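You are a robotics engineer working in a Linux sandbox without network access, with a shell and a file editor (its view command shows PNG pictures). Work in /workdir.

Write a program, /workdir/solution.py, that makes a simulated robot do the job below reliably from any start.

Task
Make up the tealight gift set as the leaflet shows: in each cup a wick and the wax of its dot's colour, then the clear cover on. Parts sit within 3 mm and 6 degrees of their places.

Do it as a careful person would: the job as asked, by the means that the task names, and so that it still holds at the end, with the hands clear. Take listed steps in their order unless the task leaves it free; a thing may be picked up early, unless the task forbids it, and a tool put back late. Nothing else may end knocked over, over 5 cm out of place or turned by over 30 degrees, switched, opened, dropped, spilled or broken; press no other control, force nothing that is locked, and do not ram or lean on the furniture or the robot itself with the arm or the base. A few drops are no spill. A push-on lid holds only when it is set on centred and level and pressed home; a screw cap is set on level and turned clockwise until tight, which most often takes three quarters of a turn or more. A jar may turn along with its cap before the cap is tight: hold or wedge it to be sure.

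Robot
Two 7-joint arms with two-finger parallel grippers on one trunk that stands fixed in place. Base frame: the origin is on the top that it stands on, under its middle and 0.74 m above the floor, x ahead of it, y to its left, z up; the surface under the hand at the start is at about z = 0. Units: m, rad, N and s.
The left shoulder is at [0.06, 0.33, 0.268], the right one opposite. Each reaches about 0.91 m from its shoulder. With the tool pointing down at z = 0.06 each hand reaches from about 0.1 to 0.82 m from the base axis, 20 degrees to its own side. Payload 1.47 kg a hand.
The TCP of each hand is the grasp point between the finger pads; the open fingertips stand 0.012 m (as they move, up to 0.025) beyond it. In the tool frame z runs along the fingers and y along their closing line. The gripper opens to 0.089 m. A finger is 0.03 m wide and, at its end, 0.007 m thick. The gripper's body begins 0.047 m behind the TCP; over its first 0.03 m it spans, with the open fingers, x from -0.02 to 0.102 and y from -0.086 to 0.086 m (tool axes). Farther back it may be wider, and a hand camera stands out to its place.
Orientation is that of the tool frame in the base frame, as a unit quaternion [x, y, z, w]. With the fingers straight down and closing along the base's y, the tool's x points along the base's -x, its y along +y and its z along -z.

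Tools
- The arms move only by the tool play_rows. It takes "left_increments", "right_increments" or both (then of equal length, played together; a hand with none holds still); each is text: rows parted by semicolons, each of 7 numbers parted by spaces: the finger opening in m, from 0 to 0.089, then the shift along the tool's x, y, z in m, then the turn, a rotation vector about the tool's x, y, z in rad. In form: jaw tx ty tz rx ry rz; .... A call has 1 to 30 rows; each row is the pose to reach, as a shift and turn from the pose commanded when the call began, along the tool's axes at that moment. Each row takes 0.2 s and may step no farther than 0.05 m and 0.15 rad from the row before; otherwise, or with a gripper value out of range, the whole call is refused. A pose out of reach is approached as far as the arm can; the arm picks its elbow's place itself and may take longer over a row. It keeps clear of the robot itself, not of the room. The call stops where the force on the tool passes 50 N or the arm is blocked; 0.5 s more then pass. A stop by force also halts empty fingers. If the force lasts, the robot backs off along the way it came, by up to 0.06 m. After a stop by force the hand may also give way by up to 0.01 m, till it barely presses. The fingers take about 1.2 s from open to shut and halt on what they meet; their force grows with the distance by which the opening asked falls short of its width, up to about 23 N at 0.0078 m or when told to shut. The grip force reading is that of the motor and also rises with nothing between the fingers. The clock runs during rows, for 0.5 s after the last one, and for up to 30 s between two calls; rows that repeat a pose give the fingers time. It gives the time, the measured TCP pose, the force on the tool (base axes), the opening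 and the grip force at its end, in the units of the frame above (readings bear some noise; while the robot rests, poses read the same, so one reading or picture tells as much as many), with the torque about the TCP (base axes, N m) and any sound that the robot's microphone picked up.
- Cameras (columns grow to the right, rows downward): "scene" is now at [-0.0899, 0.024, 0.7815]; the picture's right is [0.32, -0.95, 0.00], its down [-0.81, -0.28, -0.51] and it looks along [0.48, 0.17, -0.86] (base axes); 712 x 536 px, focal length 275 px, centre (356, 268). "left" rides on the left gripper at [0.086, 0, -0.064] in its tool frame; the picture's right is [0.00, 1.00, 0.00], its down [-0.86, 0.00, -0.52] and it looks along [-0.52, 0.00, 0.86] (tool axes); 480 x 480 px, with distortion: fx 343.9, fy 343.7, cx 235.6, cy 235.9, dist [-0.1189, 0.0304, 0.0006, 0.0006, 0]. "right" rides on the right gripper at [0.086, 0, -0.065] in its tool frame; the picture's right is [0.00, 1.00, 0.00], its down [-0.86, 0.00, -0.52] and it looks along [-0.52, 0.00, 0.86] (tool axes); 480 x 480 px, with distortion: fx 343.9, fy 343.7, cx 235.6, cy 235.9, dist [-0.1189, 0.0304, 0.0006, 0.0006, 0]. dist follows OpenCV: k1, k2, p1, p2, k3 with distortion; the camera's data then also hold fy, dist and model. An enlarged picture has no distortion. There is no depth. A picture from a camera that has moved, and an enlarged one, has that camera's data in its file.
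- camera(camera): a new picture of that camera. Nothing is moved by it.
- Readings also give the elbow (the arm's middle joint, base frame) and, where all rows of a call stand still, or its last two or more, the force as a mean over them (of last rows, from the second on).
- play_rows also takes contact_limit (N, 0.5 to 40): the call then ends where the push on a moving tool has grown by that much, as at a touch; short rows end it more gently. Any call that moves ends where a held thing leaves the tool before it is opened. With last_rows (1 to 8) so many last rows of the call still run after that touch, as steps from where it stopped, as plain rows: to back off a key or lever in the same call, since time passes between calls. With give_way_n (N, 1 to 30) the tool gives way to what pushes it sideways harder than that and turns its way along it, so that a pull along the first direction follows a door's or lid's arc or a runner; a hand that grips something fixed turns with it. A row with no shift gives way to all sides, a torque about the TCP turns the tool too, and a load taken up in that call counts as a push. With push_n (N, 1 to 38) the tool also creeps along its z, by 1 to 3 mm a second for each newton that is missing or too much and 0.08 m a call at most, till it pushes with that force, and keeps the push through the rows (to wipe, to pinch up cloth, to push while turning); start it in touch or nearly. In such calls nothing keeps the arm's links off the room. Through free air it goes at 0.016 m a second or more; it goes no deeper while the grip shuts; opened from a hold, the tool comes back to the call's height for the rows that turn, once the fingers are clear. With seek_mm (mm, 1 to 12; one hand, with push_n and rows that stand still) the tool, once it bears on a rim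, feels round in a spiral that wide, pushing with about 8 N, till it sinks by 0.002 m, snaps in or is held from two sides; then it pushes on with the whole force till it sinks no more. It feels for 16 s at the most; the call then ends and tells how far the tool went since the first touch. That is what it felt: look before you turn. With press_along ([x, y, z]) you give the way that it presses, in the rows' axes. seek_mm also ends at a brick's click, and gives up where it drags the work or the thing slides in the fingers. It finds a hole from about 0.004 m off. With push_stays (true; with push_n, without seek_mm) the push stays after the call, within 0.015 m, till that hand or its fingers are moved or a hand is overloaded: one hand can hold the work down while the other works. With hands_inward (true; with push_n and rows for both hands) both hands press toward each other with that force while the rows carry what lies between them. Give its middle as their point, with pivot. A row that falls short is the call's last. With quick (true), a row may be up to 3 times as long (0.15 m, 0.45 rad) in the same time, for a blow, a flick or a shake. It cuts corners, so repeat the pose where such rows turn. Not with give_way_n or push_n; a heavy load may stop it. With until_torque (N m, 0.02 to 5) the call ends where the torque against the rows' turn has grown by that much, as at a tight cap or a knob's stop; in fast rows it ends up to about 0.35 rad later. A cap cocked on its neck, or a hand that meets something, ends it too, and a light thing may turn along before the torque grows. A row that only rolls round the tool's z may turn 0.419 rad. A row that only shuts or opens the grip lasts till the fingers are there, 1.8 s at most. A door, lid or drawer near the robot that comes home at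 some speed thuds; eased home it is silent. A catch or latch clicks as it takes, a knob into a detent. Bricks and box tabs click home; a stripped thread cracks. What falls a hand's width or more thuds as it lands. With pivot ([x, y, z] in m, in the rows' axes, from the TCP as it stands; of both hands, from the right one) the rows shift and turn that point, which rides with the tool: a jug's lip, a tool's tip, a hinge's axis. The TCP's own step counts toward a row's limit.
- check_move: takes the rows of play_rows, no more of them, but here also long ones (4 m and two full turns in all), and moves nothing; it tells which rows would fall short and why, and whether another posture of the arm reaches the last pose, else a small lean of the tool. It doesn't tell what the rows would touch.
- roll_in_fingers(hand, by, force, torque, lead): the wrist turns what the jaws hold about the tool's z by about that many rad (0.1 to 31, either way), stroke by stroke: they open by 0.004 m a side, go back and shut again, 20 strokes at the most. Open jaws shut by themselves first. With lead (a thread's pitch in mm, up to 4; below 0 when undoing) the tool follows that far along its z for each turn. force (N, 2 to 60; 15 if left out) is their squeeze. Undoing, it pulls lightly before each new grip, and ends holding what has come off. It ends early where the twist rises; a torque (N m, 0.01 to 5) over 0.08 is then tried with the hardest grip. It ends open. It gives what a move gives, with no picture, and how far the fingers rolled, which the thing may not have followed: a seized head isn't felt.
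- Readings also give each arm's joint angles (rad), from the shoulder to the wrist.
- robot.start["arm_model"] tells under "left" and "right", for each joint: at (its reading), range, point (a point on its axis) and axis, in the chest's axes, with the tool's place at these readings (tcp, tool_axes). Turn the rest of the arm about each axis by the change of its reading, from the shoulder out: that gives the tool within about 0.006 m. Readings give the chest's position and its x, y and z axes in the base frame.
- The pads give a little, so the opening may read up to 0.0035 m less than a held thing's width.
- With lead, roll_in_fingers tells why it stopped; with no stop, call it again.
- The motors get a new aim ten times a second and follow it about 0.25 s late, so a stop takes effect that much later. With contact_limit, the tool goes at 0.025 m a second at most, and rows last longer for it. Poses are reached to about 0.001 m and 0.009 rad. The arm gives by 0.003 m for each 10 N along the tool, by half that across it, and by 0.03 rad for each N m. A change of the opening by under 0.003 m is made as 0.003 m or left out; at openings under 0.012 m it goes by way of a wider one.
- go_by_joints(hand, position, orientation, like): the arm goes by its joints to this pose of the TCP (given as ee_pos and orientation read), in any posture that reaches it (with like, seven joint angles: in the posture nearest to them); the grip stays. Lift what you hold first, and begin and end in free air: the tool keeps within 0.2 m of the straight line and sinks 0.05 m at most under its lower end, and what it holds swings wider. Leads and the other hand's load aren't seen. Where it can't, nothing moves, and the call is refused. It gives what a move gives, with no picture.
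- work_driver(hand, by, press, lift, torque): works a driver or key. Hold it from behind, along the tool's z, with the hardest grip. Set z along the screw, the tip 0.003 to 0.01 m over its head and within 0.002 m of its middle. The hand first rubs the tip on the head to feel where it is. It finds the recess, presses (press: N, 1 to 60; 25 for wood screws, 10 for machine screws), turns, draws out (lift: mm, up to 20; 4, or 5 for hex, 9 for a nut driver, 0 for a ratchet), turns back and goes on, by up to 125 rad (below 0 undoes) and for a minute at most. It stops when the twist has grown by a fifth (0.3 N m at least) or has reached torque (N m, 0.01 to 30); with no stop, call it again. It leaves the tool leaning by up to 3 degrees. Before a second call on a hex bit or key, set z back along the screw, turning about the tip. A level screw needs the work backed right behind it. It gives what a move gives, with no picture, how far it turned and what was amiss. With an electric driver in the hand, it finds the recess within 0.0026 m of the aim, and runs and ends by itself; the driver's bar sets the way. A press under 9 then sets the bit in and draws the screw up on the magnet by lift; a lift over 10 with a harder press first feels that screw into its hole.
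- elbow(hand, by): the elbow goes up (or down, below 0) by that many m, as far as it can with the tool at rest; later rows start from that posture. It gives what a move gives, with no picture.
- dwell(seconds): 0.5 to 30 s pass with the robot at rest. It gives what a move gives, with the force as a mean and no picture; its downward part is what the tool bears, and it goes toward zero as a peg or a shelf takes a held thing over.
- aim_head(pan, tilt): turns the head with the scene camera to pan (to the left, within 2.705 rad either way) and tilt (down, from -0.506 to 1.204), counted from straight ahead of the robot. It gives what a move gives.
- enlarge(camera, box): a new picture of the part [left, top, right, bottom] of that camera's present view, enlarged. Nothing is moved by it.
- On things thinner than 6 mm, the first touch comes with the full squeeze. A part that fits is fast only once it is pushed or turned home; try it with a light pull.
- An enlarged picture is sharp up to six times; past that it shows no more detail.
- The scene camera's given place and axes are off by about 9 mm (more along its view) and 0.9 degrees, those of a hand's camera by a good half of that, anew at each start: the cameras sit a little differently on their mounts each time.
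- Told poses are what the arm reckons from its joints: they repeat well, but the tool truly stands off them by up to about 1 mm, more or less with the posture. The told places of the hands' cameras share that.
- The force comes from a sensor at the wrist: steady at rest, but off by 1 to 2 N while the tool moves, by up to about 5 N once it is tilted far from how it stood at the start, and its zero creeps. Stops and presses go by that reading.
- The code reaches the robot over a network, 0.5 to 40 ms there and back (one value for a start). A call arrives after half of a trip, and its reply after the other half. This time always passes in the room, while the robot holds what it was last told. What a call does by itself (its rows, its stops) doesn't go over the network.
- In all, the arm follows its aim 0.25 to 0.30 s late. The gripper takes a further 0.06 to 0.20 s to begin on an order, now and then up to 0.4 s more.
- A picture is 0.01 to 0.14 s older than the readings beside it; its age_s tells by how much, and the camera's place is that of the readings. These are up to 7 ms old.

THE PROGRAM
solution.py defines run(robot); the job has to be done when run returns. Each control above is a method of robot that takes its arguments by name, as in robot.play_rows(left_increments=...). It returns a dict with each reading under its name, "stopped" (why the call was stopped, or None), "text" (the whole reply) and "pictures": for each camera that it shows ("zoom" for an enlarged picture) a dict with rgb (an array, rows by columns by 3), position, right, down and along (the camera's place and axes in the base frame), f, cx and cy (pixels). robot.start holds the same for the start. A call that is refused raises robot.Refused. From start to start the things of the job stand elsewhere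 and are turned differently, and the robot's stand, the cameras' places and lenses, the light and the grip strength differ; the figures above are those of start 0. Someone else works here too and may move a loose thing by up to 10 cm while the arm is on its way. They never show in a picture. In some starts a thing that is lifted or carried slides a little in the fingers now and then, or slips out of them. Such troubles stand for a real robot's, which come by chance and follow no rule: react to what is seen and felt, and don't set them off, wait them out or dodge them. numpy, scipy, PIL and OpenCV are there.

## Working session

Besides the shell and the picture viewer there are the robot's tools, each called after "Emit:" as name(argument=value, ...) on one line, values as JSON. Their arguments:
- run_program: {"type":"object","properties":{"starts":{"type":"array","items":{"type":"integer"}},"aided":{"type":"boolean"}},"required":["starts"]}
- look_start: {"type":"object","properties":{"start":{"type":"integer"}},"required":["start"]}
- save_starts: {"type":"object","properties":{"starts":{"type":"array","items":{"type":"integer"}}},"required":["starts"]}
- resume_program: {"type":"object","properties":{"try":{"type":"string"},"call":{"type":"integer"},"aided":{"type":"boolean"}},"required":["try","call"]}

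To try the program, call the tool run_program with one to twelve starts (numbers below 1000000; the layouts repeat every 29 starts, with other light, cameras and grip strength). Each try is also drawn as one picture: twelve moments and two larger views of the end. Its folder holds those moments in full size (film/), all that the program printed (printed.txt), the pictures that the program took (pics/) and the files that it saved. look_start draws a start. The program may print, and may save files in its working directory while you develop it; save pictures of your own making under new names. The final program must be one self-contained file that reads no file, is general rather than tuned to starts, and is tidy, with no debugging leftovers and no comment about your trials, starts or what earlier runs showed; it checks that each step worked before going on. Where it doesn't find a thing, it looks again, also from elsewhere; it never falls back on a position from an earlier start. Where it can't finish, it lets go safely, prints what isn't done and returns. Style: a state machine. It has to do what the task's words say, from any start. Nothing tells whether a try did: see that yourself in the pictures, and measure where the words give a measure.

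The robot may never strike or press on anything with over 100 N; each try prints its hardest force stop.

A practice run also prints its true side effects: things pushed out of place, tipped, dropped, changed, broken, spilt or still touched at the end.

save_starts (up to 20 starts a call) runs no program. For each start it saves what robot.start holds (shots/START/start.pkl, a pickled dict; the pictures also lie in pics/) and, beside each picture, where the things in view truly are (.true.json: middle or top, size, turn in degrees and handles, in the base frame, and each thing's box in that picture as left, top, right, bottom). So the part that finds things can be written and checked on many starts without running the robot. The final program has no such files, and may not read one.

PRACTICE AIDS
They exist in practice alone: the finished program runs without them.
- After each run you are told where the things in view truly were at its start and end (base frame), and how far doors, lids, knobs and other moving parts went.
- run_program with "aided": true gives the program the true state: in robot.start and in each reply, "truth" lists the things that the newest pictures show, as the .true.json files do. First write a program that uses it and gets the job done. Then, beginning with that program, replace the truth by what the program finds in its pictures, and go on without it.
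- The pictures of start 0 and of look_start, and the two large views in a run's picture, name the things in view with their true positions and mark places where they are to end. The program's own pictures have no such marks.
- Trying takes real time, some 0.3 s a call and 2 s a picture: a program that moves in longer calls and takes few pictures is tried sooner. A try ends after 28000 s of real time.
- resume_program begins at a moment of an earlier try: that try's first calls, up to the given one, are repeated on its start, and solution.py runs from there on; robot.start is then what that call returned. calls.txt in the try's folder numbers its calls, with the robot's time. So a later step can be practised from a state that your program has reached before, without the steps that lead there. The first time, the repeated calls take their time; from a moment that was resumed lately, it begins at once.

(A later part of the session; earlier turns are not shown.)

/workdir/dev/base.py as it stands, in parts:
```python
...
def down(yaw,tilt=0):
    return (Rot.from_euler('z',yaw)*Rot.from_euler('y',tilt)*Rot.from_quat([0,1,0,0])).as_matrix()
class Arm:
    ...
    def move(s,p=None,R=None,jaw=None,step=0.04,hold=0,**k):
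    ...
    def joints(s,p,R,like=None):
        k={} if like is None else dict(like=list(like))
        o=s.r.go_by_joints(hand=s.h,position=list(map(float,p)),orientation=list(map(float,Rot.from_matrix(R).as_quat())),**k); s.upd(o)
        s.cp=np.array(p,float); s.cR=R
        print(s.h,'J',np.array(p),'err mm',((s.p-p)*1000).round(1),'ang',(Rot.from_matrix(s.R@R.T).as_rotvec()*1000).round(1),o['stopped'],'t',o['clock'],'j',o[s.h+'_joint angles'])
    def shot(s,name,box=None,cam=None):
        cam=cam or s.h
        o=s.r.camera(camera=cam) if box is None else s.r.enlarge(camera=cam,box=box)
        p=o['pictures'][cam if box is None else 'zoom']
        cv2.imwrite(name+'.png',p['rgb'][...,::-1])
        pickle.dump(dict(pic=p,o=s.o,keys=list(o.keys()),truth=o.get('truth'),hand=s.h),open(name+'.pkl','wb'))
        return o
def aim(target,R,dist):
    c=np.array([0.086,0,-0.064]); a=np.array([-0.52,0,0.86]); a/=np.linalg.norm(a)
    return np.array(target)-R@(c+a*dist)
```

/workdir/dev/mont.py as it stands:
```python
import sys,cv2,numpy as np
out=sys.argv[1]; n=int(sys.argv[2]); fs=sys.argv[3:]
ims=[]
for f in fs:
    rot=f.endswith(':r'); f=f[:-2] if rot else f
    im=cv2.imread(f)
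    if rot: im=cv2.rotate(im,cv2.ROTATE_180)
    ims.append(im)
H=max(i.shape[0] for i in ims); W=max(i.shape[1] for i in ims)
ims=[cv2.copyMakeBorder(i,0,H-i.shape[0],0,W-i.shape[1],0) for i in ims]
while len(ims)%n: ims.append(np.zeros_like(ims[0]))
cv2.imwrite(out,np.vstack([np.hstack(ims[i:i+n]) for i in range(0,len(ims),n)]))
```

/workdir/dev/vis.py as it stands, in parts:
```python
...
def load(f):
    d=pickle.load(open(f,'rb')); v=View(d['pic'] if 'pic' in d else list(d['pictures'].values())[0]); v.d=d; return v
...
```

View /workdir/dev/m.png

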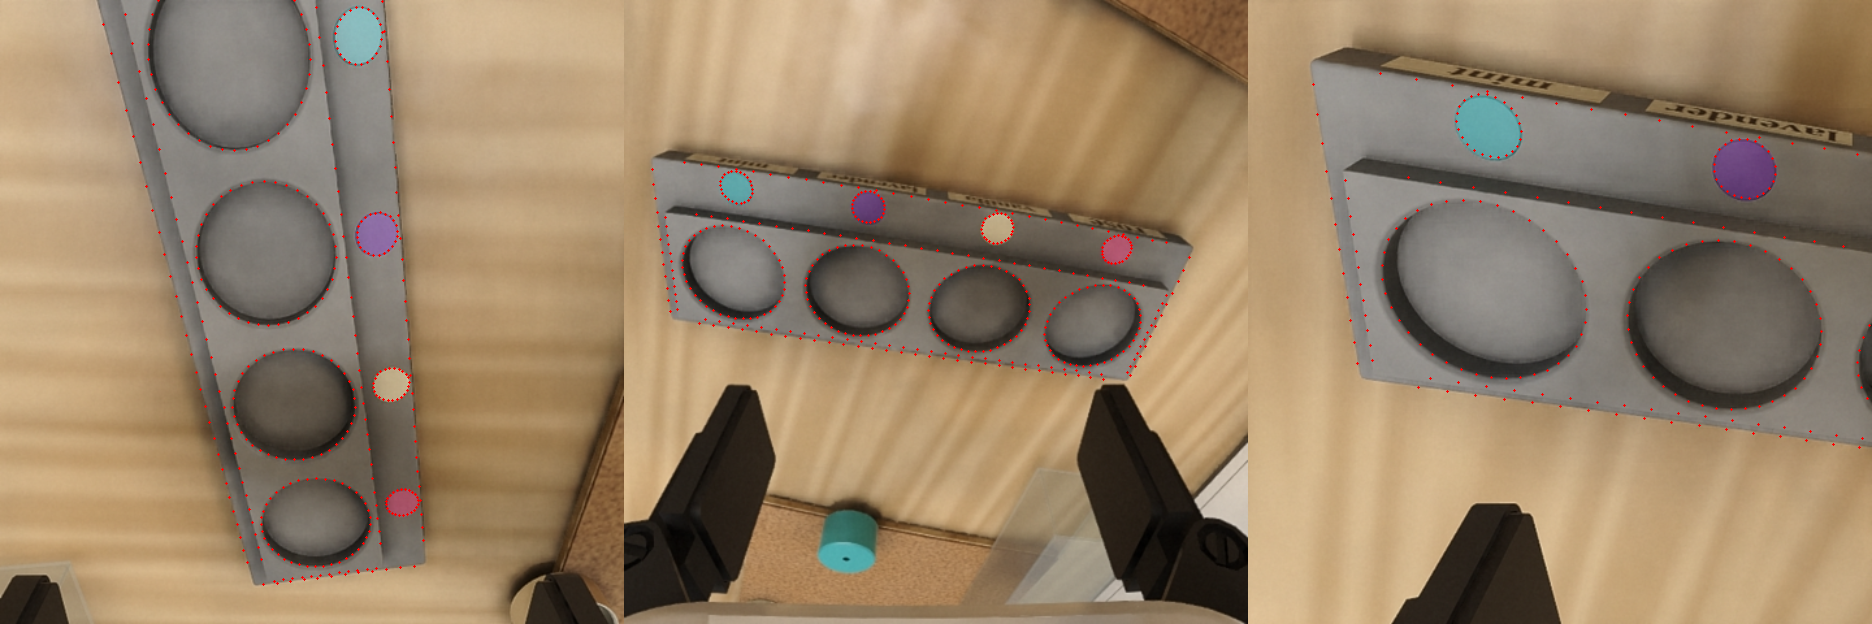

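Emit:
run_program(starts=[0], aided=true)

```text
start 0: the program ran to its end; ended at 25 s after 26 calls; force stops 0; side effects: set wax2 is still touched; picture: runs/005_start0/film.png
truly, at the start (base frame, m): tealight holder middle [0.266, 0.274, 0.012], turned -171.0 degrees; deep metal cup middle [0.265, 0.42, 0.019], turned -14.0 degrees; pressed wax blank middle [0.384, -0.086, 0.021], turned -100.0 degrees; deep metal cup middle [0.284, 0.508, 0.019], turned 86.0 degrees; pressed wax blank middle [0.238, -0.067, 0.021], turned 110.0 degrees; deep metal cup middle [0.398, 0.39, 0.019], turned -88.0 degrees; waxed wick middle [0.443, 0.575, 0.028], turned -38.0 degrees; pressed wax blank middle [0.32, -0.075, 0.021], turned 90.0 degrees; deep metal cup middle [0.376, 0.465, 0.019], turned -48.0 degrees; pressed wax blank middle [0.279, 0.083, 0.021], turned -61.0 degrees; clear cover middle [0.407, 0.074, 0.032], turned 96.0 degrees; gift set leaflet middle [0.59, 0.192, 0.133], turned -87.0 degrees; wax board middle [0.325, -0.035, 0.005], turned -90.0 degrees; folded teal t-shirt middle [0.379, -0.329, 0.029], turned -89.0 degrees; folded teal t-shirt middle [0.396, -0.324, 0.009], turned -91.0 degrees; cup board middle [0.334, 0.502, 0.005], turned -94.0 degrees
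truly, at the end (base frame, m): tealight holder middle [0.266, 0.274, 0.012], turned -171.0 degrees; deep metal cup middle [0.265, 0.42, 0.019], turned -14.0 degrees; pressed wax blank middle [0.384, -0.086, 0.021], turned -100.0 degrees; deep metal cup middle [0.284, 0.508, 0.019], turned 86.0 degrees; pressed wax blank middle [0.238, -0.067, 0.021], turned 110.0 degrees; deep metal cup middle [0.398, 0.39, 0.019], turned -88.0 degrees; pressed wax blank middle [0.298, 0.032, 0.188], turned 90.0 degrees; deep metal cup middle [0.376, 0.465, 0.019], turned -48.0 degrees; pressed wax blank middle [0.279, 0.083, 0.021], turned -61.0 degrees; clear cover middle [0.407, 0.074, 0.032], turned 96.0 degrees; wax board middle [0.325, -0.035, 0.005], turned -90.0 degrees; gift set leaflet middle [0.59, 0.192, 0.133], turned -87.0 degrees; cup board middle [0.334, 0.502, 0.005], turned -94.0 degrees; folded teal t-shirt middle [0.379, -0.329, 0.029], turned -89.0 degrees; folded teal t-shirt middle [0.396, -0.324, 0.009], turned -91.0 degrees
.511, -2.36]
right [ 0.32   -0.075   0.0505] err mm [0.  0.2 0.1] ang [0. 0. 2.] None F [0.1, 0.1, 0.0] w 0.0602 0.1 t 5.3 j [0.166, 0.012, 0.609, 2.628, -0.016, 0.503, -2.354]
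right [ 0.32   -0.075   0.0505] err mm [0.  0.1 0.1] ang [0. 0. 2.] None F [0.1, 0.0, 0.2] w 0.0358 17.2 t 7.0 j [0.166, 0.012, 0.609, 2.63, -0.016, 0.503, -2.356]
right [ 0.32   -0.075   0.0505] err mm [0.  0.1 0.1] ang [0. 0. 2.] None F [0.1, 0.1, 0.2] w 0.0358 17.4 t 8.2 j [0.166, 0.012, 0.609, 2.628, -0.016, 0.503, -2.356]
right [ 0.32   -0.075   0.0505] err mm [0.  0.1 0.1] ang [0. 0. 2.] None F [0.2, 0.1, 0.1] w 0.0358 22.6 t 9.4 j [0.166, 0.012, 0.609, 2.63, -0.014, 0.503, -2.356]
right [ 0.32   -0.075   0.0505] err mm [0.  0.1 0.1] ang [0. 0. 2.] None F [0.1, 0.1, 0.2] w 0.0358 22.6 t 10.6 j [0.166, 0.012, 0.609, 2.63, -0.016, 0.503, -2.356]
right [ 0.32  -0.075  0.12 ] err mm [-0.6  0.3 -0.2] ang [0. 0. 2.] None F [-0.1, -0.1, -0.3] w 0.0358 22.3 t 11.5 j [0.201, -0.216, 0.581, 2.574, 0.173, 0.756, -2.498]
right [ 0.3  -0.    0.22] err mm [-0.1  0.5 -0.6] ang [-1.4 -1.4 -2. ] None F [-0.2, -0.1, -0.3] w 0.0358 22.6 t 14.7 j [2.519, -0.96, -1.208, 2.197, -0.878, 1.473, -3.056]
right [0.3  0.05 0.22] err mm [  0.9 -20.3  -2.2] ang [-566.6   -0.9   -0.1] stopped in row 8 (right hand): the arm was blocked (upper arm on something outside); the commanded pose is now the measured one F [1.1, 0.2, -0.6] w 0.0358 22.7 t 16.7 j [2.161, -1.391, -1.306, 2.606, -1.323, 0.819, -3.039]

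[0.301  0.1105 0.2371]
left [0.301  0.1605 0.2671] err mm [ 0.  73.6 -4.4] ang [212.7 214.9 457.7] None F [-1.1, -0.2, 2.8] w 0.089 0.1 t 19.2 j [1.422, -2.019, -0.845, 2.77, -0.894, 1.616, -3.061]

left [0.301  0.1105 0.2371] err mm [  0.5 118.5  25.6] ang [215.6 206.6 450.1] None F [-0.9, -0.2, 2.9] w 0.089 0.0 t 19.9 j [1.435, -2.009, -0.846, 2.773, -0.901, 1.6, -3.06]

right [0.3009 0.0297 0.2178] err mm [-3.5  2.9  0. ] ang [-535.7  134.4  477.3] stopped in row 2 (right hand): the arm was blocked (upper arm on something outside); the commanded pose is now the measured one F [1.2, 0.4, -0.6] w 0.0358 22.7 t 20.8 j [2.159, -1.389, -1.316, 2.621, -1.358, 0.789, -3.007]

right [0.2974 0.0326 0.2178] err mm [-0.3 -0.1 -0.1] ang [1.5 4.5 0.7] None F [1.0, 0.3, -0.6] w 0.0358 22.3 t 21.9 j [2.234, -1.302, -1.244, 2.541, -1.218, 0.929, -3.019]
right [0.2974 0.0326 0.2178] err mm [ 0.2 -0.5  0.1] ang [2. 4. 2.] None F [0.1, 0.4, -0.3] w 0.0358 22.2 t 25.0 j [2.515, -0.639, -1.306, 2.15, -0.646, 1.255, -1.642]
```

View /workdir/runs/005_start0/film.png

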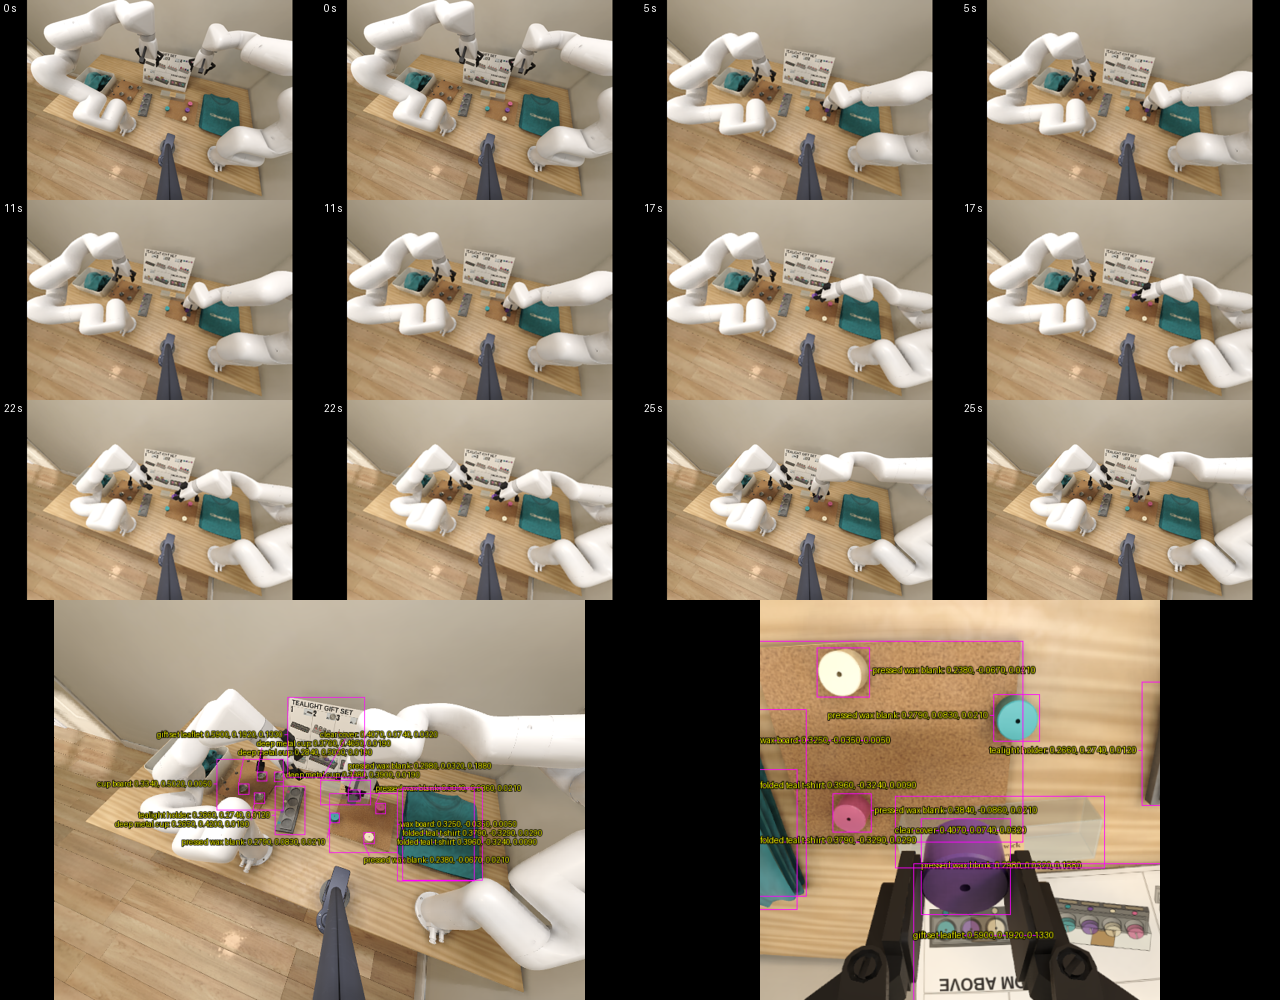

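```bash
cd /workdir/runs/005_start0; python3 ../../dev/mont.py ../../dev/m.png 3 wax_pre.png wax_in.png wax_inz.png under.png:r under2z.png:r side.png:r
```

```text
(no output)
```

View /workdir/dev/m.png

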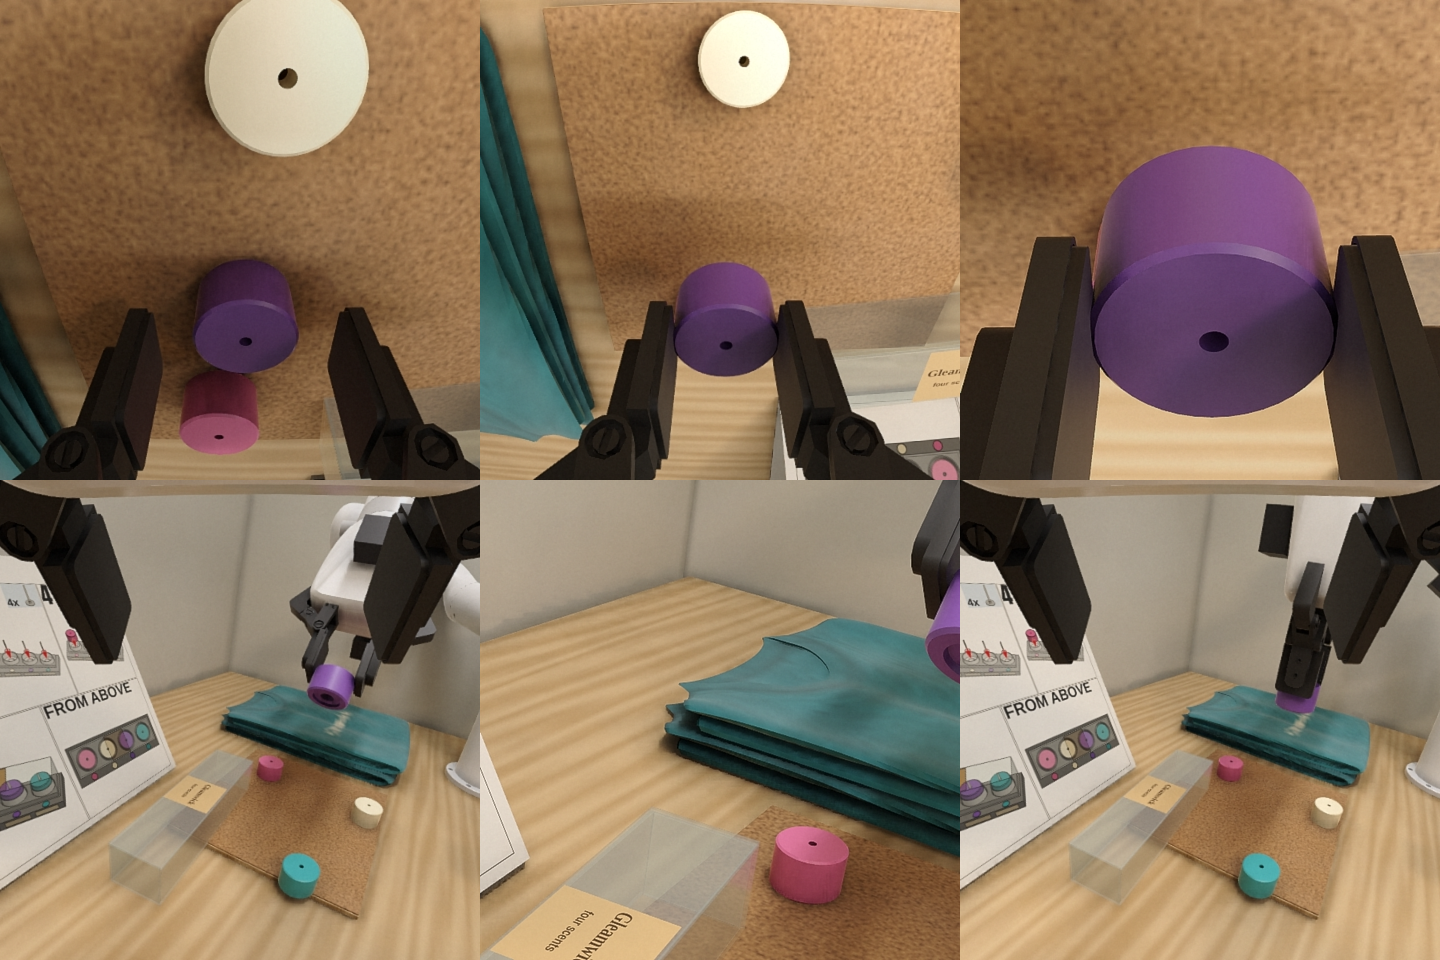

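```bash
cd /workdir; cat > dev/kin.py <<'E'
class Kin:
    def __init__(s,start,h):
        m=start['arm_model'][h]; s.at=np.array(m['at']); s.lim=np.array(m['range'])
        C=np.array(start['chest axes']).T; c=np.array(start['chest position'])
        s.pt=np.array(m['point'])@C.T+c; s.ax=np.array(m['axis'])@C.T; s.ax/=np.linalg.norm(s.ax,axis=1,keepdims=True)
        s.tcp=C@np.array(m['tcp'])+c; u,_,vt=np.linalg.svd(C@np.array(m['tool_axes']).T); s.R=u@vt
    def fk(s,q):
        R=np.eye(3); t=np.zeros(3); P=[]; A=[]
        for p,a,d in zip(s.pt,s.ax,q-s.at):
            P.append(R@p+t); A.append(R@a)
            Ri=cv2.Rodrigues(a*d)[0]; t=t+R@(p-Ri@p); R=R@Ri
        return R@s.tcp+t,R@s.R,np.array(P),np.array(A)
    def ik(s,p,R,q,fix=2,n=60):
        q=np.array(q,float); free=[i for i in range(7) if i!=fix]
        for _ in range(n):
            pp,RR,P,A=s.fk(q); e=np.r_[p-pp,0.3*cv2.Rodrigues(R@RR.T)[0].ravel()]
            if np.linalg.norm(e)<2e-5: return q
            J=np.vstack([np.cross(A,pp-P).T,0.3*A.T])[:,free]
            d=J.T@np.linalg.solve(J@J.T+1e-5*np.eye(6),e); q[free]+=d*min(1,0.4/np.abs(d).max())
        return None
    def planar(s,p,R,q3=0.0):
        sg=np.sign(s.ax[0][2]); w=p-R[:,2]*0.247-s.pt[0]; az=np.arctan2(w[1],w[0])
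        q=s.ik(p,R,[sg*az,-0.3,q3,2.5,0,0.9,0.0]) if False else None
        best=None
        for q7 in (0,2,-2):
            q=s.ik(p,R,[sg*az,-0.3,q3,2.5,0,0.9,q7])
            if q is not None:
                q[6]=(q[6]+np.pi)%(2*np.pi)-np.pi; return q
E
cat dev/base.py dev/kin.py > dev/t4.py; cat >> dev/t4.py <<'E'
st=pickle.load(open('shots/0/start.pkl','rb'))
for h in ['left','right']:
    K=Kin(st,h); p,R,P,A=K.fk(np.zeros(7)); print(h,p,'\n',R,'\n',P,'\n',A)
K=Kin(st,'left')
print(K.fk(np.array([0.962, -0.284, -0.127, 3.122, -0.115, 0.302, -2.19]))[:2])
for r in (0.12,0.14,0.16,0.18,0.2,0.22,0.25):
  for z in (0.045,0.06,0.12):
    print(r,z,K.planar(np.array([0.06+r,0.33,z]),down(np.pi)))
E
python3 dev/t4.py
cat dev/base.py dev/kin.py > solution.py; cat >> solution.py <<'E'
def look_at(eye_dir,target,dist,up=(0,0,1)):
    a=np.array(eye_dir,float); a/=np.linalg.norm(a)
    yaw=np.arctan2(a[1],a[0]); el=np.arccos(-a[2])
    R=down(yaw,0.544-el)
    return aim(target,R,dist),R
def chk(A,p,R):
    d=A.cR.T@(np.array(p)-A.cp); rv=Rot.from_matrix(A.cR.T@R).as_rotvec()
    o=A.r.check_move(**{A.h+'_increments':' '.join('%.5f'%v for v in [0.06,*d,*rv])}); return o
def run(robot):
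    L=Arm(robot,'left'); R=Arm(robot,'right'); KL=Kin(robot.start,'left'); KR=Kin(robot.start,'right')
    R.move([0.32,-0.075,0.12],down(0),jaw=0.06)
    R.move([0.32,-0.075,0.033+0.0255-0.008]); R.move(jaw=0.0);R.move([0.32,-0.075,0.2])
    for yaw in (np.pi,np.pi/2,-np.pi/2,0.3):
        p=np.array([0.32,0.33,0.15]); L.joints(p,down(yaw),KL.planar(p,down(yaw)))
        for r in (0.2,0.17,0.14,0.12):
            o=chk(L,[0.06+r,0.33,0.055],down(yaw)); print(yaw,r,o['text'])
    print(o)
    p=np.array([0.3,0.45,0.25]); L.joints(p,down(np.pi),KL.planar(p,down(np.pi)))
    p=np.array([0.33,0.05,0.25]); Rr=down(0.9,-1.5); q=KR.planar(p,Rr); print(q); R.joints(p,Rr,q)
    tgt=R.p+R.R[:,2]*0.04
    o=robot.aim_head(pan=0.3,tilt=1.0)
    p,Rr=look_at([-0.45,-1,-0.35],tgt,0.17); q=KL.planar(p,Rr); print(p,q)
    L.joints(p,Rr); L.shot('under'); L.shot('underz',[160,160,320,320])
    R.joints(R.cp,down(0.9-0.5,-1.3));  L.shot('under2'); L.shot('under2z',[160,160,320,320])
E
```

```text
left [-0.041   0.3298  1.1504] 
 [[-1.      0.0005  0.0001]
 [-0.0005 -1.      0.0001]
 [ 0.0001  0.0001  1.    ]] 
 [[ 0.0598  0.3299  0.268 ]
 [ 0.0598  0.3299  0.268 ]
 [ 0.0598  0.33    0.561 ]
 [ 0.1123  0.3299  0.561 ]
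 [ 0.0348  0.33    0.9036]
 [ 0.0348  0.33    0.9036]
 [-0.0411  0.3299  1.0006]] 
 [[ 0.      0.     -1.    ]
 [-0.0004  1.      0.    ]
 [-0.0001 -0.0001 -1.    ]
 [-0.0005  1.     -0.0001]
 [-0.0001 -0.0001 -1.    ]
 [-0.0006  1.     -0.    ]
 [-0.0001 -0.0001 -1.    ]]
right [-0.041  -0.3302  1.1503] 
 [[-1.      0.0005  0.0001]
 [-0.0005 -1.     -0.    ]
 [ 0.0001 -0.      1.    ]] 
 [[ 0.06   -0.3301  0.268 ]
 [ 0.06   -0.3301  0.268 ]
 [ 0.06   -0.3301  0.561 ]
 [ 0.1125 -0.3301  0.5611]
 [ 0.0351 -0.3301  0.9035]
 [ 0.0351 -0.3301  0.9035]
 [-0.041  -0.3301  1.0005]] 
 [[ 0.      0.      1.    ]
 [-0.0005  1.      0.    ]
 [ 0.      0.      1.    ]
 [-0.0005  1.     -0.    ]
 [ 0.0001 -0.      1.    ]
 [-0.0005  1.      0.0001]
 [ 0.0001 -0.      1.    ]]
(array([0.2003, 0.1599, 0.0133]), array([[-1.    , -0.0021, -0.0003],
       [-0.0021,  1.    , -0.0018],
       [ 0.0003, -0.0018, -1.    ]]))
0.12 0.045 None
0.12 0.06 [-0.0012 -1.9942  0.      3.4648  0.0001  1.6708 -0.0016]
0.12 0.12 [-0.0011 -1.6907  0.      3.249   0.0001  1.5831 -0.0015]
0.14 0.045 [-0.0009 -1.3566  0.      3.4083  0.0001  1.0897 -0.0013]
0.14 0.06 [-0.0009 -1.4271  0.      3.3779  0.0001  1.1907 -0.0013]
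0.14 0.12 [-0.0009 -1.4718  0.      3.2149  0.0001  1.3984 -0.0013]
0.16 0.045 [-0.0008 -0.9969  0.      3.3262  0.0001  0.8122 -0.0012]
0.16 0.06 [-0.0007 -1.1     0.      3.3061  0.0001  0.9354 -0.0012]
0.16 0.12 [-0.0007 -1.2742  0.      3.1731  0.0001  1.2426 -0.0012]
0.18 0.045 [-0.0006 -0.7752  0.      3.2536  0.      0.6631 -0.001 ]
0.18 0.06 [-0.0006 -0.8768  0.      3.2382  0.      0.78   -0.001 ]
0.18 0.12 [-0.0006 -1.1005  0.      3.1258  0.0001  1.1162 -0.001 ]
0.2 0.045 [-0.0005 -0.6169  0.      3.1845  0.      0.5739 -0.0009]
0.2 0.06 [-0.0005 -0.7106  0.      3.1719  0.      0.6802 -0.0009]
0.2 0.12 [-0.0005 -0.9492  0.      3.0746  0.0001  1.0161 -0.0009]
0.22 0.045 [-0.0004 -0.4942  0.      3.117  -0.      0.5186 -0.0008]
0.22 0.06 [-0.0004 -0.5793  0.      3.1062  0.      0.6146 -0.0008]
0.22 0.12 [-0.0004 -0.8171  0.      3.0203  0.0001  0.9382 -0.0008]
0.25 0.045 [-0.0003 -0.3488  0.      3.0169 -0.      0.4734 -0.0007]
0.25 0.06 [-0.0003 -0.4227  0.      3.008  -0.      0.5563 -0.0007]
0.25 0.12 [-0.0003 -0.6472  0.      2.9347  0.      0.854  -0.0007]
```

Emit:
run_program(starts=[0])

```text
start 0: the program ran to its end; ended at 35 s after 33 calls; force stops 0; side effects: set wax2 is still touched; picture: runs/006_start0/film.png
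truly, at the start (base frame, m): tealight holder middle [0.266, 0.274, 0.012], turned -171.0 degrees; deep metal cup middle [0.265, 0.42, 0.019], turned -14.0 degrees; pressed wax blank middle [0.384, -0.086, 0.021], turned -100.0 degrees; deep metal cup middle [0.284, 0.508, 0.019], turned 86.0 degrees; pressed wax blank middle [0.238, -0.067, 0.021], turned 110.0 degrees; deep metal cup middle [0.398, 0.39, 0.019], turned -88.0 degrees; waxed wick middle [0.443, 0.575, 0.028], turned -38.0 degrees; pressed wax blank middle [0.32, -0.075, 0.021], turned 90.0 degrees; deep metal cup middle [0.376, 0.465, 0.019], turned -48.0 degrees; pressed wax blank middle [0.279, 0.083, 0.021], turned -61.0 degrees; clear cover middle [0.407, 0.074, 0.032], turned 96.0 degrees; gift set leaflet middle [0.59, 0.192, 0.133], turned -87.0 degrees; wax board middle [0.325, -0.035, 0.005], turned -90.0 degrees; folded teal t-shirt middle [0.379, -0.329, 0.029], turned -89.0 degrees; folded teal t-shirt middle [0.396, -0.324, 0.009], turned -91.0 degrees; cup board middle [0.334, 0.502, 0.005], turned -94.0 degrees
truly, at the end (base frame, m): tealight holder middle [0.266, 0.274, 0.012], turned -171.0 degrees; deep metal cup middle [0.265, 0.42, 0.019], turned -14.0 degrees; pressed wax blank middle [0.384, -0.086, 0.021], turned -100.0 degrees; deep metal cup middle [0.284, 0.508, 0.019], turned 86.0 degrees; pressed wax blank middle [0.238, -0.067, 0.021], turned 110.0 degrees; deep metal cup middle [0.398, 0.39, 0.019], turned -88.0 degrees; pressed wax blank middle [0.356, 0.061, 0.242], turned 113.0 degrees; deep metal cup middle [0.376, 0.465, 0.019], turned -48.0 degrees; pressed wax blank middle [0.279, 0.083, 0.021], turned -61.0 degrees; clear cover middle [0.407, 0.074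, 0.032], turned 96.0 degrees; wax board middle [0.325, -0.035, 0.005], turned -90.0 degrees; gift set leaflet middle [0.59, 0.192, 0.133], turned -87.0 degrees; folded teal t-shirt middle [0.379, -0.329, 0.029], turned -89.0 degrees; folded teal t-shirt middle [0.396, -0.324, 0.009], turned -91.0 degrees
1: joint 2, 4 at its end (1 is at the shoulder); short by 0.026 m and 0.0 rad; no clear posture reaches the last pose from here; it does with the tool turned by [0.0, 0.524, 0.0] rad about the base axes)
-1.5707963267948966 0.12 left hand would fall short: row 1 (row 1: the arm would meet the robot's body; short by 0.049 m and 0.0 rad; no clear posture reaches the last pose from here)
left J [0.32 0.33 0.15] err mm [ 0.  -0.1  0. ] ang [-2.  -0.3 -2.9] None t 21.4 j [0.017, -0.672, -0.019, 2.854, -0.012, 0.958, -2.834]
0.3 0.2 every row is in reach
0.3 0.17 left hand would fall short: row 1 (row 1: the arm would meet the robot's body; short by 0.01 m and 0.0 rad; no clear posture reaches the last pose from here; it does with the tool turned by [-0.227, 0.122, 0.0] rad about the base axes)
0.3 0.14 left hand would fall short: row 1 (row 1: the arm would meet the robot's body; short by 0.044 m and 0.0 rad; no clear posture reaches the last pose from here; it does with the tool turned by [-0.157, 0.506, 0.0] rad about the base axes)
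0.3 0.12 left hand would fall short: row 1 (row 1: the arm would meet the robot's body; short by 0.062 m and 0.0 rad; no clear posture reaches the last pose from here; it does with the tool turned by [0.244, 0.471, 0.0] rad about the base axes)
{'stopped': None, 'text': "left hand would fall short: row 1 (row 1: the arm would meet the robot's body; short by 0.062 m and 0.0 rad; no clear posture reaches the last pose from here; it does with the tool turned by [0.244, 0.471, 0.0] rad about the base axes)", 'left hand would fall short': "row 1 (row 1: the arm would meet the robot's body; short by 0.062 m and 0.0 rad; no clear posture reaches the last pose from here; it does with the tool turned by [0.244, 0.471, 0.0] rad about the base axes)", 'pictures': {}}
left J [0.3  0.45 0.25] err mm [-0.3  0.2 -0.4] ang [-6.  2.  4.] None t 24.8 j [-0.483, -0.735, 0.012, 2.595, 0.012, 1.285, -0.475]
[ 0.9846 -0.3439  0.      2.8086 -3.026   0.8263 -0.0724]
right J [0.33 0.05 0.25] err mm [-0.2  0.2 -0.1] ang [ 1.   3.5 -1.3] None t 29.2 j [0.953, -0.344, 0.037, 2.808, -3.023, 0.826, -0.059]
[0.3772 0.1316 0.3071] [ 0.1424 -0.2888  0.      2.2232  0.6881  1.4732  1.125 ]
left J [0.3772 0.1316 0.3071] err mm [ 0.5 -0.5 -0.4] ang [-0.4  1.4 -3.7] None t 32.7 j [-0.162, -0.295, 0.265, 2.211, 0.745, 1.527, 1.073]
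right J [0.33 0.05 0.25] err mm [-0.3 -0.2 -0.4] ang [-1.7 -0.4 -1.6] None t 34.7 j [0.941, -0.297, 0.284, 2.656, -1.923, 0.805, -0.703]
```

```bash
cd /workdir/runs/006_start0; grep -E '^-?[0-9]\.[0-9]+ 0\.' printed.txt | cut -c1-260 | sed 's/left hand would fall short: row 1 (row 1://; s/no clear posture reaches the last pose from here/NOPOST/'; python3 ../../dev/mont.py ../../dev/m.png 3 under.png:r underz.png:r under2z.png:r
```

```text
3.141592653589793 0.2 every row is in reach
3.141592653589793 0.17 every row is in reach
3.141592653589793 0.14  joint 2, 4 at its end (1 is at the shoulder); short by 0.025 m and 0.0 rad; another posture of the arm reaches the last pose)
3.141592653589793 0.12  joint 2, 4 at its end (1 is at the shoulder); short by 0.042 m and 0.0 rad; NOPOST; it does with the tool turned by [-0.192, 0.192, 0.0] rad about the ba
1.5707963267948966 0.2 every row is in reach
1.5707963267948966 0.17 every row is in reach
1.5707963267948966 0.14  joint 2, 4 at its end (1 is at the shoulder); short by 0.026 m and 0.0 rad; NOPOST; it does with the tool turned by [0.0, 0.524, 0.0] rad about the base
1.5707963267948966 0.12  the arm would meet the robot's body; short by 0.049 m and 0.0 rad; NOPOST)
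-1.5707963267948966 0.2 every row is in reach
-1.5707963267948966 0.17 every row is in reach
-1.5707963267948966 0.14  joint 2, 4 at its end (1 is at the shoulder); short by 0.026 m and 0.0 rad; NOPOST; it does with the tool turned by [0.0, 0.524, 0.0] rad about the bas
-1.5707963267948966 0.12  the arm would meet the robot's body; short by 0.049 m and 0.0 rad; NOPOST)
0.3 0.2 every row is in reach
0.3 0.17  the arm would meet the robot's body; short by 0.01 m and 0.0 rad; NOPOST; it does with the tool turned by [-0.227, 0.122, 0.0] rad about the base axes)
0.3 0.14  the arm would meet the robot's body; short by 0.044 m and 0.0 rad; NOPOST; it does with the tool turned by [-0.157, 0.506, 0.0] rad about the base axes)
0.3 0.12  the arm would meet the robot's body; short by 0.062 m and 0.0 rad; NOPOST; it does with the tool turned by [0.244, 0.471, 0.0] rad about the base axes)
```

View /workdir/dev/m.png

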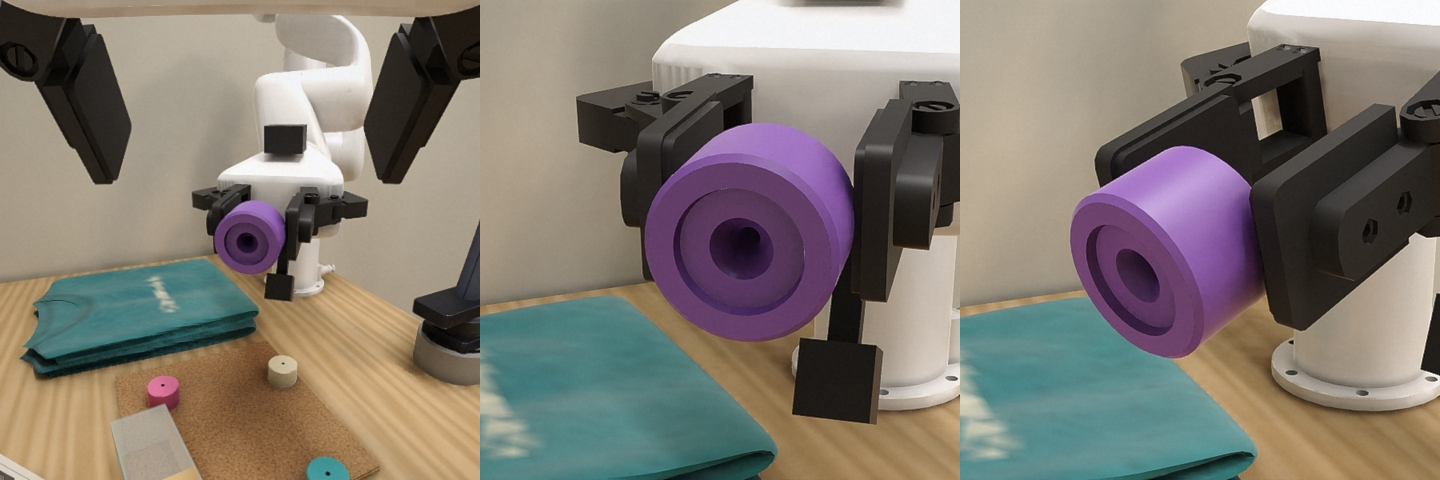

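```bash
cd /workdir; cat > dev/kin.py <<'E'
def rot(axis, angle):
    v = np.zeros(np.shape(angle) + (3,))
    v[..., "xyz".index(axis)] = angle
    return Rot.from_rotvec(v).as_matrix()
def wrap(a):
    return (a + np.pi) % (2 * np.pi) - np.pi
class Kin:
    def __init__(self, start, hand):
        model = start["arm_model"][hand]
        chest = np.array(start["chest axes"]).T
        points = np.array(model["point"] + [model["tcp"]]) @ chest.T + start["chest position"]
        axes = np.array(model["axis"]) @ chest.T
        for i, angle in enumerate(model["at"]):
            back = Rot.from_rotvec(-angle * axes[i] / np.linalg.norm(axes[i])).as_matrix()
            points[i + 1:] = (points[i + 1:] - points[i]) @ back.T + points[i]
            axes[i + 1:] = axes[i + 1:] @ back.T
        self.shoulder = points[1]
        self.upper, self.fore, self.hand = np.diff(points[[1, 3, 5, 7]], axis=0) * [1, 0, 1]
        self.signs = np.sign(axes[:, 1] + axes[:, 2])
        self.limits = np.array(model["range"])
    def forward(self, q):
        t = np.atleast_2d(q) * self.signs
        upper = rot("z", t[:, 0]) @ rot("y", t[:, 1]) @ rot("z", t[:, 2])
        fore = upper @ rot("y", t[:, 3])
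        hand = fore @ rot("z", t[:, 4]) @ rot("y", t[:, 5])
        elbow = self.shoulder + upper @ self.upper
        wrist = elbow + fore @ self.fore
        return wrist + hand @ self.hand, hand @ rot("z", t[:, 6] + np.pi), elbow, wrist
    def postures(self, p, R):
        t7 = np.tile(np.linspace(-3, 3, 121), 2)
        hand = R @ rot("z", -t7 - np.pi)
        reach = np.einsum("nji,nj->ni", hand, self.shoulder - p + hand @ self.hand)
        a, b = np.linalg.norm(self.upper), np.linalg.norm(self.fore)
        with np.errstate(invalid="ignore"):
            t4 = np.arccos(((reach ** 2).sum(1) - a * a - b * b) / (2 * a * b))
            t4 += np.arctan2(self.upper[0], self.upper[2]) - np.arctan2(self.fore[0], self.fore[2])
            back = -(rot("y", -np.nan_to_num(t4)) @ self.upper + self.fore)
            t6 = np.repeat([1, -1], 121) * np.arccos(back[:, 2] / np.hypot(reach[:, 0], reach[:, 2]))
        t6 = wrap(t6 - np.arctan2(reach[:, 0], reach[:, 2]))
        real = np.isfinite(t4 + t6)
        t4, t6, t7, hand, reach, back = (v[real] for v in (t4, t6, t7, hand, reach, back))
        if not real.any():
            return np.zeros((0, 7))
        mid = np.einsum("nij,nj->ni", rot("y", t6), reach)
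        t5 = wrap(np.arctan2(back[:, 1], back[:, 0]) - np.arctan2(mid[:, 1], mid[:, 0]))
        upper = hand @ rot("y", -t6) @ rot("z", -t5) @ rot("y", -t4)
        t1, t2 = np.arctan2(upper[:, 1, 2], upper[:, 0, 2]), np.arccos(np.clip(upper[:, 2, 2], -1, 1))
        t3 = np.arctan2(upper[:, 2, 1], -upper[:, 2, 0])
        q = np.vstack([np.c_[t1, t2, t3, t4, t5, t6, t7],
                       np.c_[wrap(t1 + np.pi), -t2, wrap(t3 + np.pi), t4, t5, t6, t7]]) * self.signs
        return q[((q > self.limits[:, 0] + 0.02) & (q < self.limits[:, 1] - 0.02)).all(1)]
    def best(self, p, R, near=None):
        q = self.postures(p, R)
        if not len(q): return None
        room = np.minimum(q - self.limits[:, 0], self.limits[:, 1] - q)
        cost = q[:, 2] ** 2 + 0.5 * q[:, 4] ** 2 + 0.2*q[:,0]**2 + (0.03 / room).sum(1)
        return q[cost.argmin()]
E
cat dev/base.py dev/kin.py > dev/t4.py; cat >> dev/t4.py <<'E'
st=pickle.load(open('shots/0/start.pkl','rb'))
K=Kin(st,'left'); print(K.shoulder,K.upper,K.fore,K.hand,K.signs)
print(K.forward(np.array([0.962, -0.284, -0.127, 3.122, -0.115, 0.302, -2.19]))[:2])
t=time.time()
for r in (0.12,0.14,0.16,0.18,0.2,0.25,0.4,0.6,0.7):
  for tilt in (0,0.2,0.35):
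    p=np.array([0.06+r,0.33,0.055]); R=down(np.pi,tilt); q=K.best(p,R)
    if q is None: print(r,tilt,None); continue
    f=K.forward(q); print(r,tilt,q.round(2),np.abs(f[0]-p).max().round(5),np.abs(f[1]-R).max().round(5),f[2].round(2))
print(time.time()-t)
E
python3 dev/t4.py
cat dev/base.py dev/kin.py > solution.py; cat >> solution.py <<'E'
def run(robot):
    t0=time.time()
    L=Arm(robot,'left'); R=Arm(robot,'right'); KL=Kin(robot.start,'left'); KR=Kin(robot.start,'right')
    things={}; data=[]
    def note(T):
        for t in T or []:
            if 'size' in t: things[(t['name'],tuple(t['centre']))]=t
    note(robot.start['truth'])
    def shot(tag,box=None,cam='left',extra=None):
        o=robot.camera(camera=cam) if box is None else robot.enlarge(camera=cam,box=box)
        note(o.get('truth'))
        data.append(dict(tag=tag,pic=o['pictures'][cam if box is None else 'zoom'],p=L.p,R=L.R,w=L.o['left_grip_width'],extra=extra))
    def go(p,Rr):
        q=KL.best(p,Rr)
        if q is None: print('no ik',p); return False
        try: L.joints(p,Rr,q); return True
        except robot.Refused as e: print('refused',p,e); return False
    R.move(R.cp+[-0.06,0,0.12]); p=np.array([0.25,-0.38,0.42]); Rr=down(-1.57); R.joints(p,Rr,KR.best(p,Rr))
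    L.move([0.34,L.cp[1],0.32])
    cam=np.array([0.086,0,-0.064])
    for i,y in enumerate(np.linspace(-0.14,0.6,8)):
        Rr=down(np.pi/2 if y<0.3 else 1.5*np.pi,0.45); c=np.array([0.29+0.08*(i%2),y,0.31])
        if go(c-Rr@cam,Rr): shot('survey')
        if i==7: shot('scene',cam='scene')
    H=[t for t in things.values() if t['name']=='tealight holder'][0]; c=np.array(H['centre'])+[0,0,0.008]
    for yaw,tilt,dist,off in [(4.4,0.5,0.2,0),(4.4,0.0,0.18,0),(3.14,0.1,0.18,0),(3.14,0.1,0.3,0.0),(3.14,0.1,0.22,0.07),(3.14,0.1,0.22,-0.07),(1.3,0.5,0.2,0),(1.3,0,0.18,0)]:
        Rr=down(yaw,tilt); p=aim(c,Rr,dist)+Rr[:,1]*off
        d=p[:2]-[0.06,0.33]; r=np.linalg.norm(d)
        if r<0.19: p[:2]+=d/r*(0.19-r)
        if go(p,Rr): shot('cal')
    L.move(jaw=0.0); L.move(hold=3); shot('closed',[156,230,316,390]); L.move(jaw=0.04); L.move(hold=2); shot('half',[116,220,356,460]); L.move(jaw=0.089)
    leaf=[t for t in things.values() if 'leaflet' in t['name']][0]
    parts=[t for t in things.values() if t['name'] in('deep metal cup','pressed wax blank','waxed wick','clear cover')]
    parts.sort(key=lambda t:t['centre'][1])
    for t in parts:
        c=np.array(t['centre'])
        if t['name'] in('deep metal cup','pressed wax blank') and not t['tilt'] and hash(tuple(t['centre']))%2: continue
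        n=0
        for yaw in [1.2,2.4,4.9,3.8,0.6]:
            Rr=down(yaw,0.0); p=aim(c,Rr,0.21 if 'cover' not in t['name'] else 0.23)
            d=p[:2]-[0.06,0.33]; r=np.linalg.norm(d)
            if r<0.19: p[:2]+=d/r*(0.19-r)
            pts=p+np.array([[0.102,0.02,-0.047],[0.102,-0.02,-0.047],[0,0.086,-0.03],[0,-0.086,-0.03],[0,0.06,0.012],[0,-0.06,0.012]])@Rr.T
            if any(abs(q[1]-leaf['centre'][1])<0.3 and q[0]>leaf['centre'][0]-0.0965-0.04+q[2]*0.5 for q in pts): continue
            L.move([min(L.cp[0],0.42),L.cp[1],0.19])
            if not go(np.array([min(p[0],0.42),p[1],0.19]),Rr): continue
            L.move(p,Rr)
            if 'cover' in t['name']: shot('part',extra=t)
            else:
                q=Rr.T@(c-L.p)-cam; u=236+344*q[1]/(q@[-0.52,0,0.86]); v=236+344*(q@[-0.86,0,-0.52])/(q@[-0.52,0,0.86])
                u=int(np.clip(u,90,390)); v=int(np.clip(v,90,390)); shot('part',[u-80,v-80,u+80,v+80],extra=t)
            n+=1
            if n==3: break
    pickle.dump(dict(data=data,things=list(things.values()),start=robot.start),open('data.pkl','wb'))
    print('done',len(data),time.time()-t0)
E
```

```text
[0.0598 0.3299 0.268 ] [ 0.0525 -0.      0.293 ] [-0.0774  0.      0.3425] [-0.0759 -0.      0.2468] [-1.  1. -1.  1. -1.  1. -1.]
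(array([[0.2002, 0.1599, 0.0133]]), array([[[-1.    , -0.0018, -0.0001],
        [-0.0018,  1.    , -0.0019],
        [ 0.0001, -0.0019, -1.    ]]]))
0.12 0 [ 1.3  -0.67 -0.87  3.04  2.36 -0.74 -1.95] 0.0 0.0 [[0.06 0.49 0.52]]
0.12 0.2 [-0.48 -0.63  0.15  3.12 -2.8  -0.48  2.5 ] 0.0 0.0 [[-0.05  0.26  0.53]]
0.12 0.35 None
0.14 0 [ 1.49 -0.78 -1.06  3.01  2.19 -0.85 -1.8 ] 0.0 0.0 [[0.09 0.52 0.49]]
0.14 0.2 [-0.77 -0.59  0.33  3.1  -2.55 -0.5   2.15] 0.0 0.0 [[-0.02  0.23  0.54]]
0.14 0.35 None
0.16 0 [ 1.63 -0.93 -1.21  2.97  2.04 -0.99 -1.7 ] 0.0 0.0 [[0.12 0.55 0.46]]
0.16 0.2 [ 0.98 -0.56 -0.52  3.07  2.35 -0.52 -1.95] 0.0 0.0 [[0.02 0.44 0.54]]
0.16 0.35 [ 0.32 -0.61  0.01  3.12  2.79 -0.32 -2.5 ] 0.0 0.0 [[-0.06  0.37  0.54]]
0.18 0 [ 0.81 -1.58 -1.32  3.13 -1.32  1.59  0.8 ] 0.0 0.0 [[-0.11  0.58  0.28]]
0.18 0.2 [ 1.14 -0.54 -0.69  3.03  2.22 -0.55 -1.85] 0.0 0.0 [[0.04 0.45 0.54]]
0.18 0.35 [ 0.51 -0.53 -0.05  3.1   2.51 -0.31 -2.1 ] 0.0 0.0 [[-0.03  0.38  0.55]]
0.2 0 [-0.57 -0.86  0.89  3.12  0.88  0.87 -0.55] 0.0 0.0 [[-0.09  0.19  0.48]]
0.2 0.2 [ 1.27 -0.53 -0.86  2.98  2.12 -0.57 -1.8 ] 0.0 0.0 [[0.06 0.46 0.54]]
0.2 0.35 [-0.67 -0.47  0.16  3.09 -2.25 -0.31  1.8 ] 0.0 0.0 [[-0.    0.27  0.55]]
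0.25 0 [ 0.   -0.4  -0.    3.01 -0.    0.53 -0.  ] 0.0 0.0 [[-0.01  0.33  0.56]]
0.25 0.2 [ 0.41 -0.59 -0.74  3.12 -0.9   0.42  0.55] 0.0 0.0 [[-0.05  0.41  0.53]]
0.25 0.35 [-0.94 -0.34  0.52  3.   -1.91 -0.32  1.55] 0.0 0.0 [[0.05 0.27 0.56]]
0.4 0 [-0.    0.1   0.    2.5  -0.    0.54 -0.  ] 0.0 0.0 [[0.14 0.33 0.55]]
0.4 0.2 [-0.    0.03  0.    2.67 -0.    0.24 -0.  ] 0.0 0.0 [[0.12 0.33 0.56]]
0.4 0.35 [-0.    0.02  0.    2.79 -0.   -0.02 -0.  ] 0.0 0.0 [[0.12 0.33 0.56]]
0.6 0 [-0.    0.64  0.    1.66 -0.    0.84 -0.  ] 0.0 0.0 [[0.28 0.33 0.47]]
0.6 0.2 [-0.    0.54  0.    1.9  -0.    0.51 -0.  ] 0.0 0.0 [[0.26 0.33 0.49]]
0.6 0.35 [-0.    0.5   0.    2.04 -0.    0.25 -0.  ] 0.0 0.0 [[0.25 0.33 0.5 ]]
0.7 0 [-0.    1.04  0.    0.94 -0.    1.15 -0.  ] 0.0 0.0 [[0.34 0.33 0.37]]
0.7 0.2 [-0.    0.85  0.    1.35 -0.    0.74 -0.  ] 0.0 0.0 [[0.31 0.33 0.42]]
0.7 0.35 [-0.    0.78  0.    1.55 -0.    0.46 -0.  ] 0.0 0.0 [[0.3  0.33 0.44]]
0.04412245750427246
```

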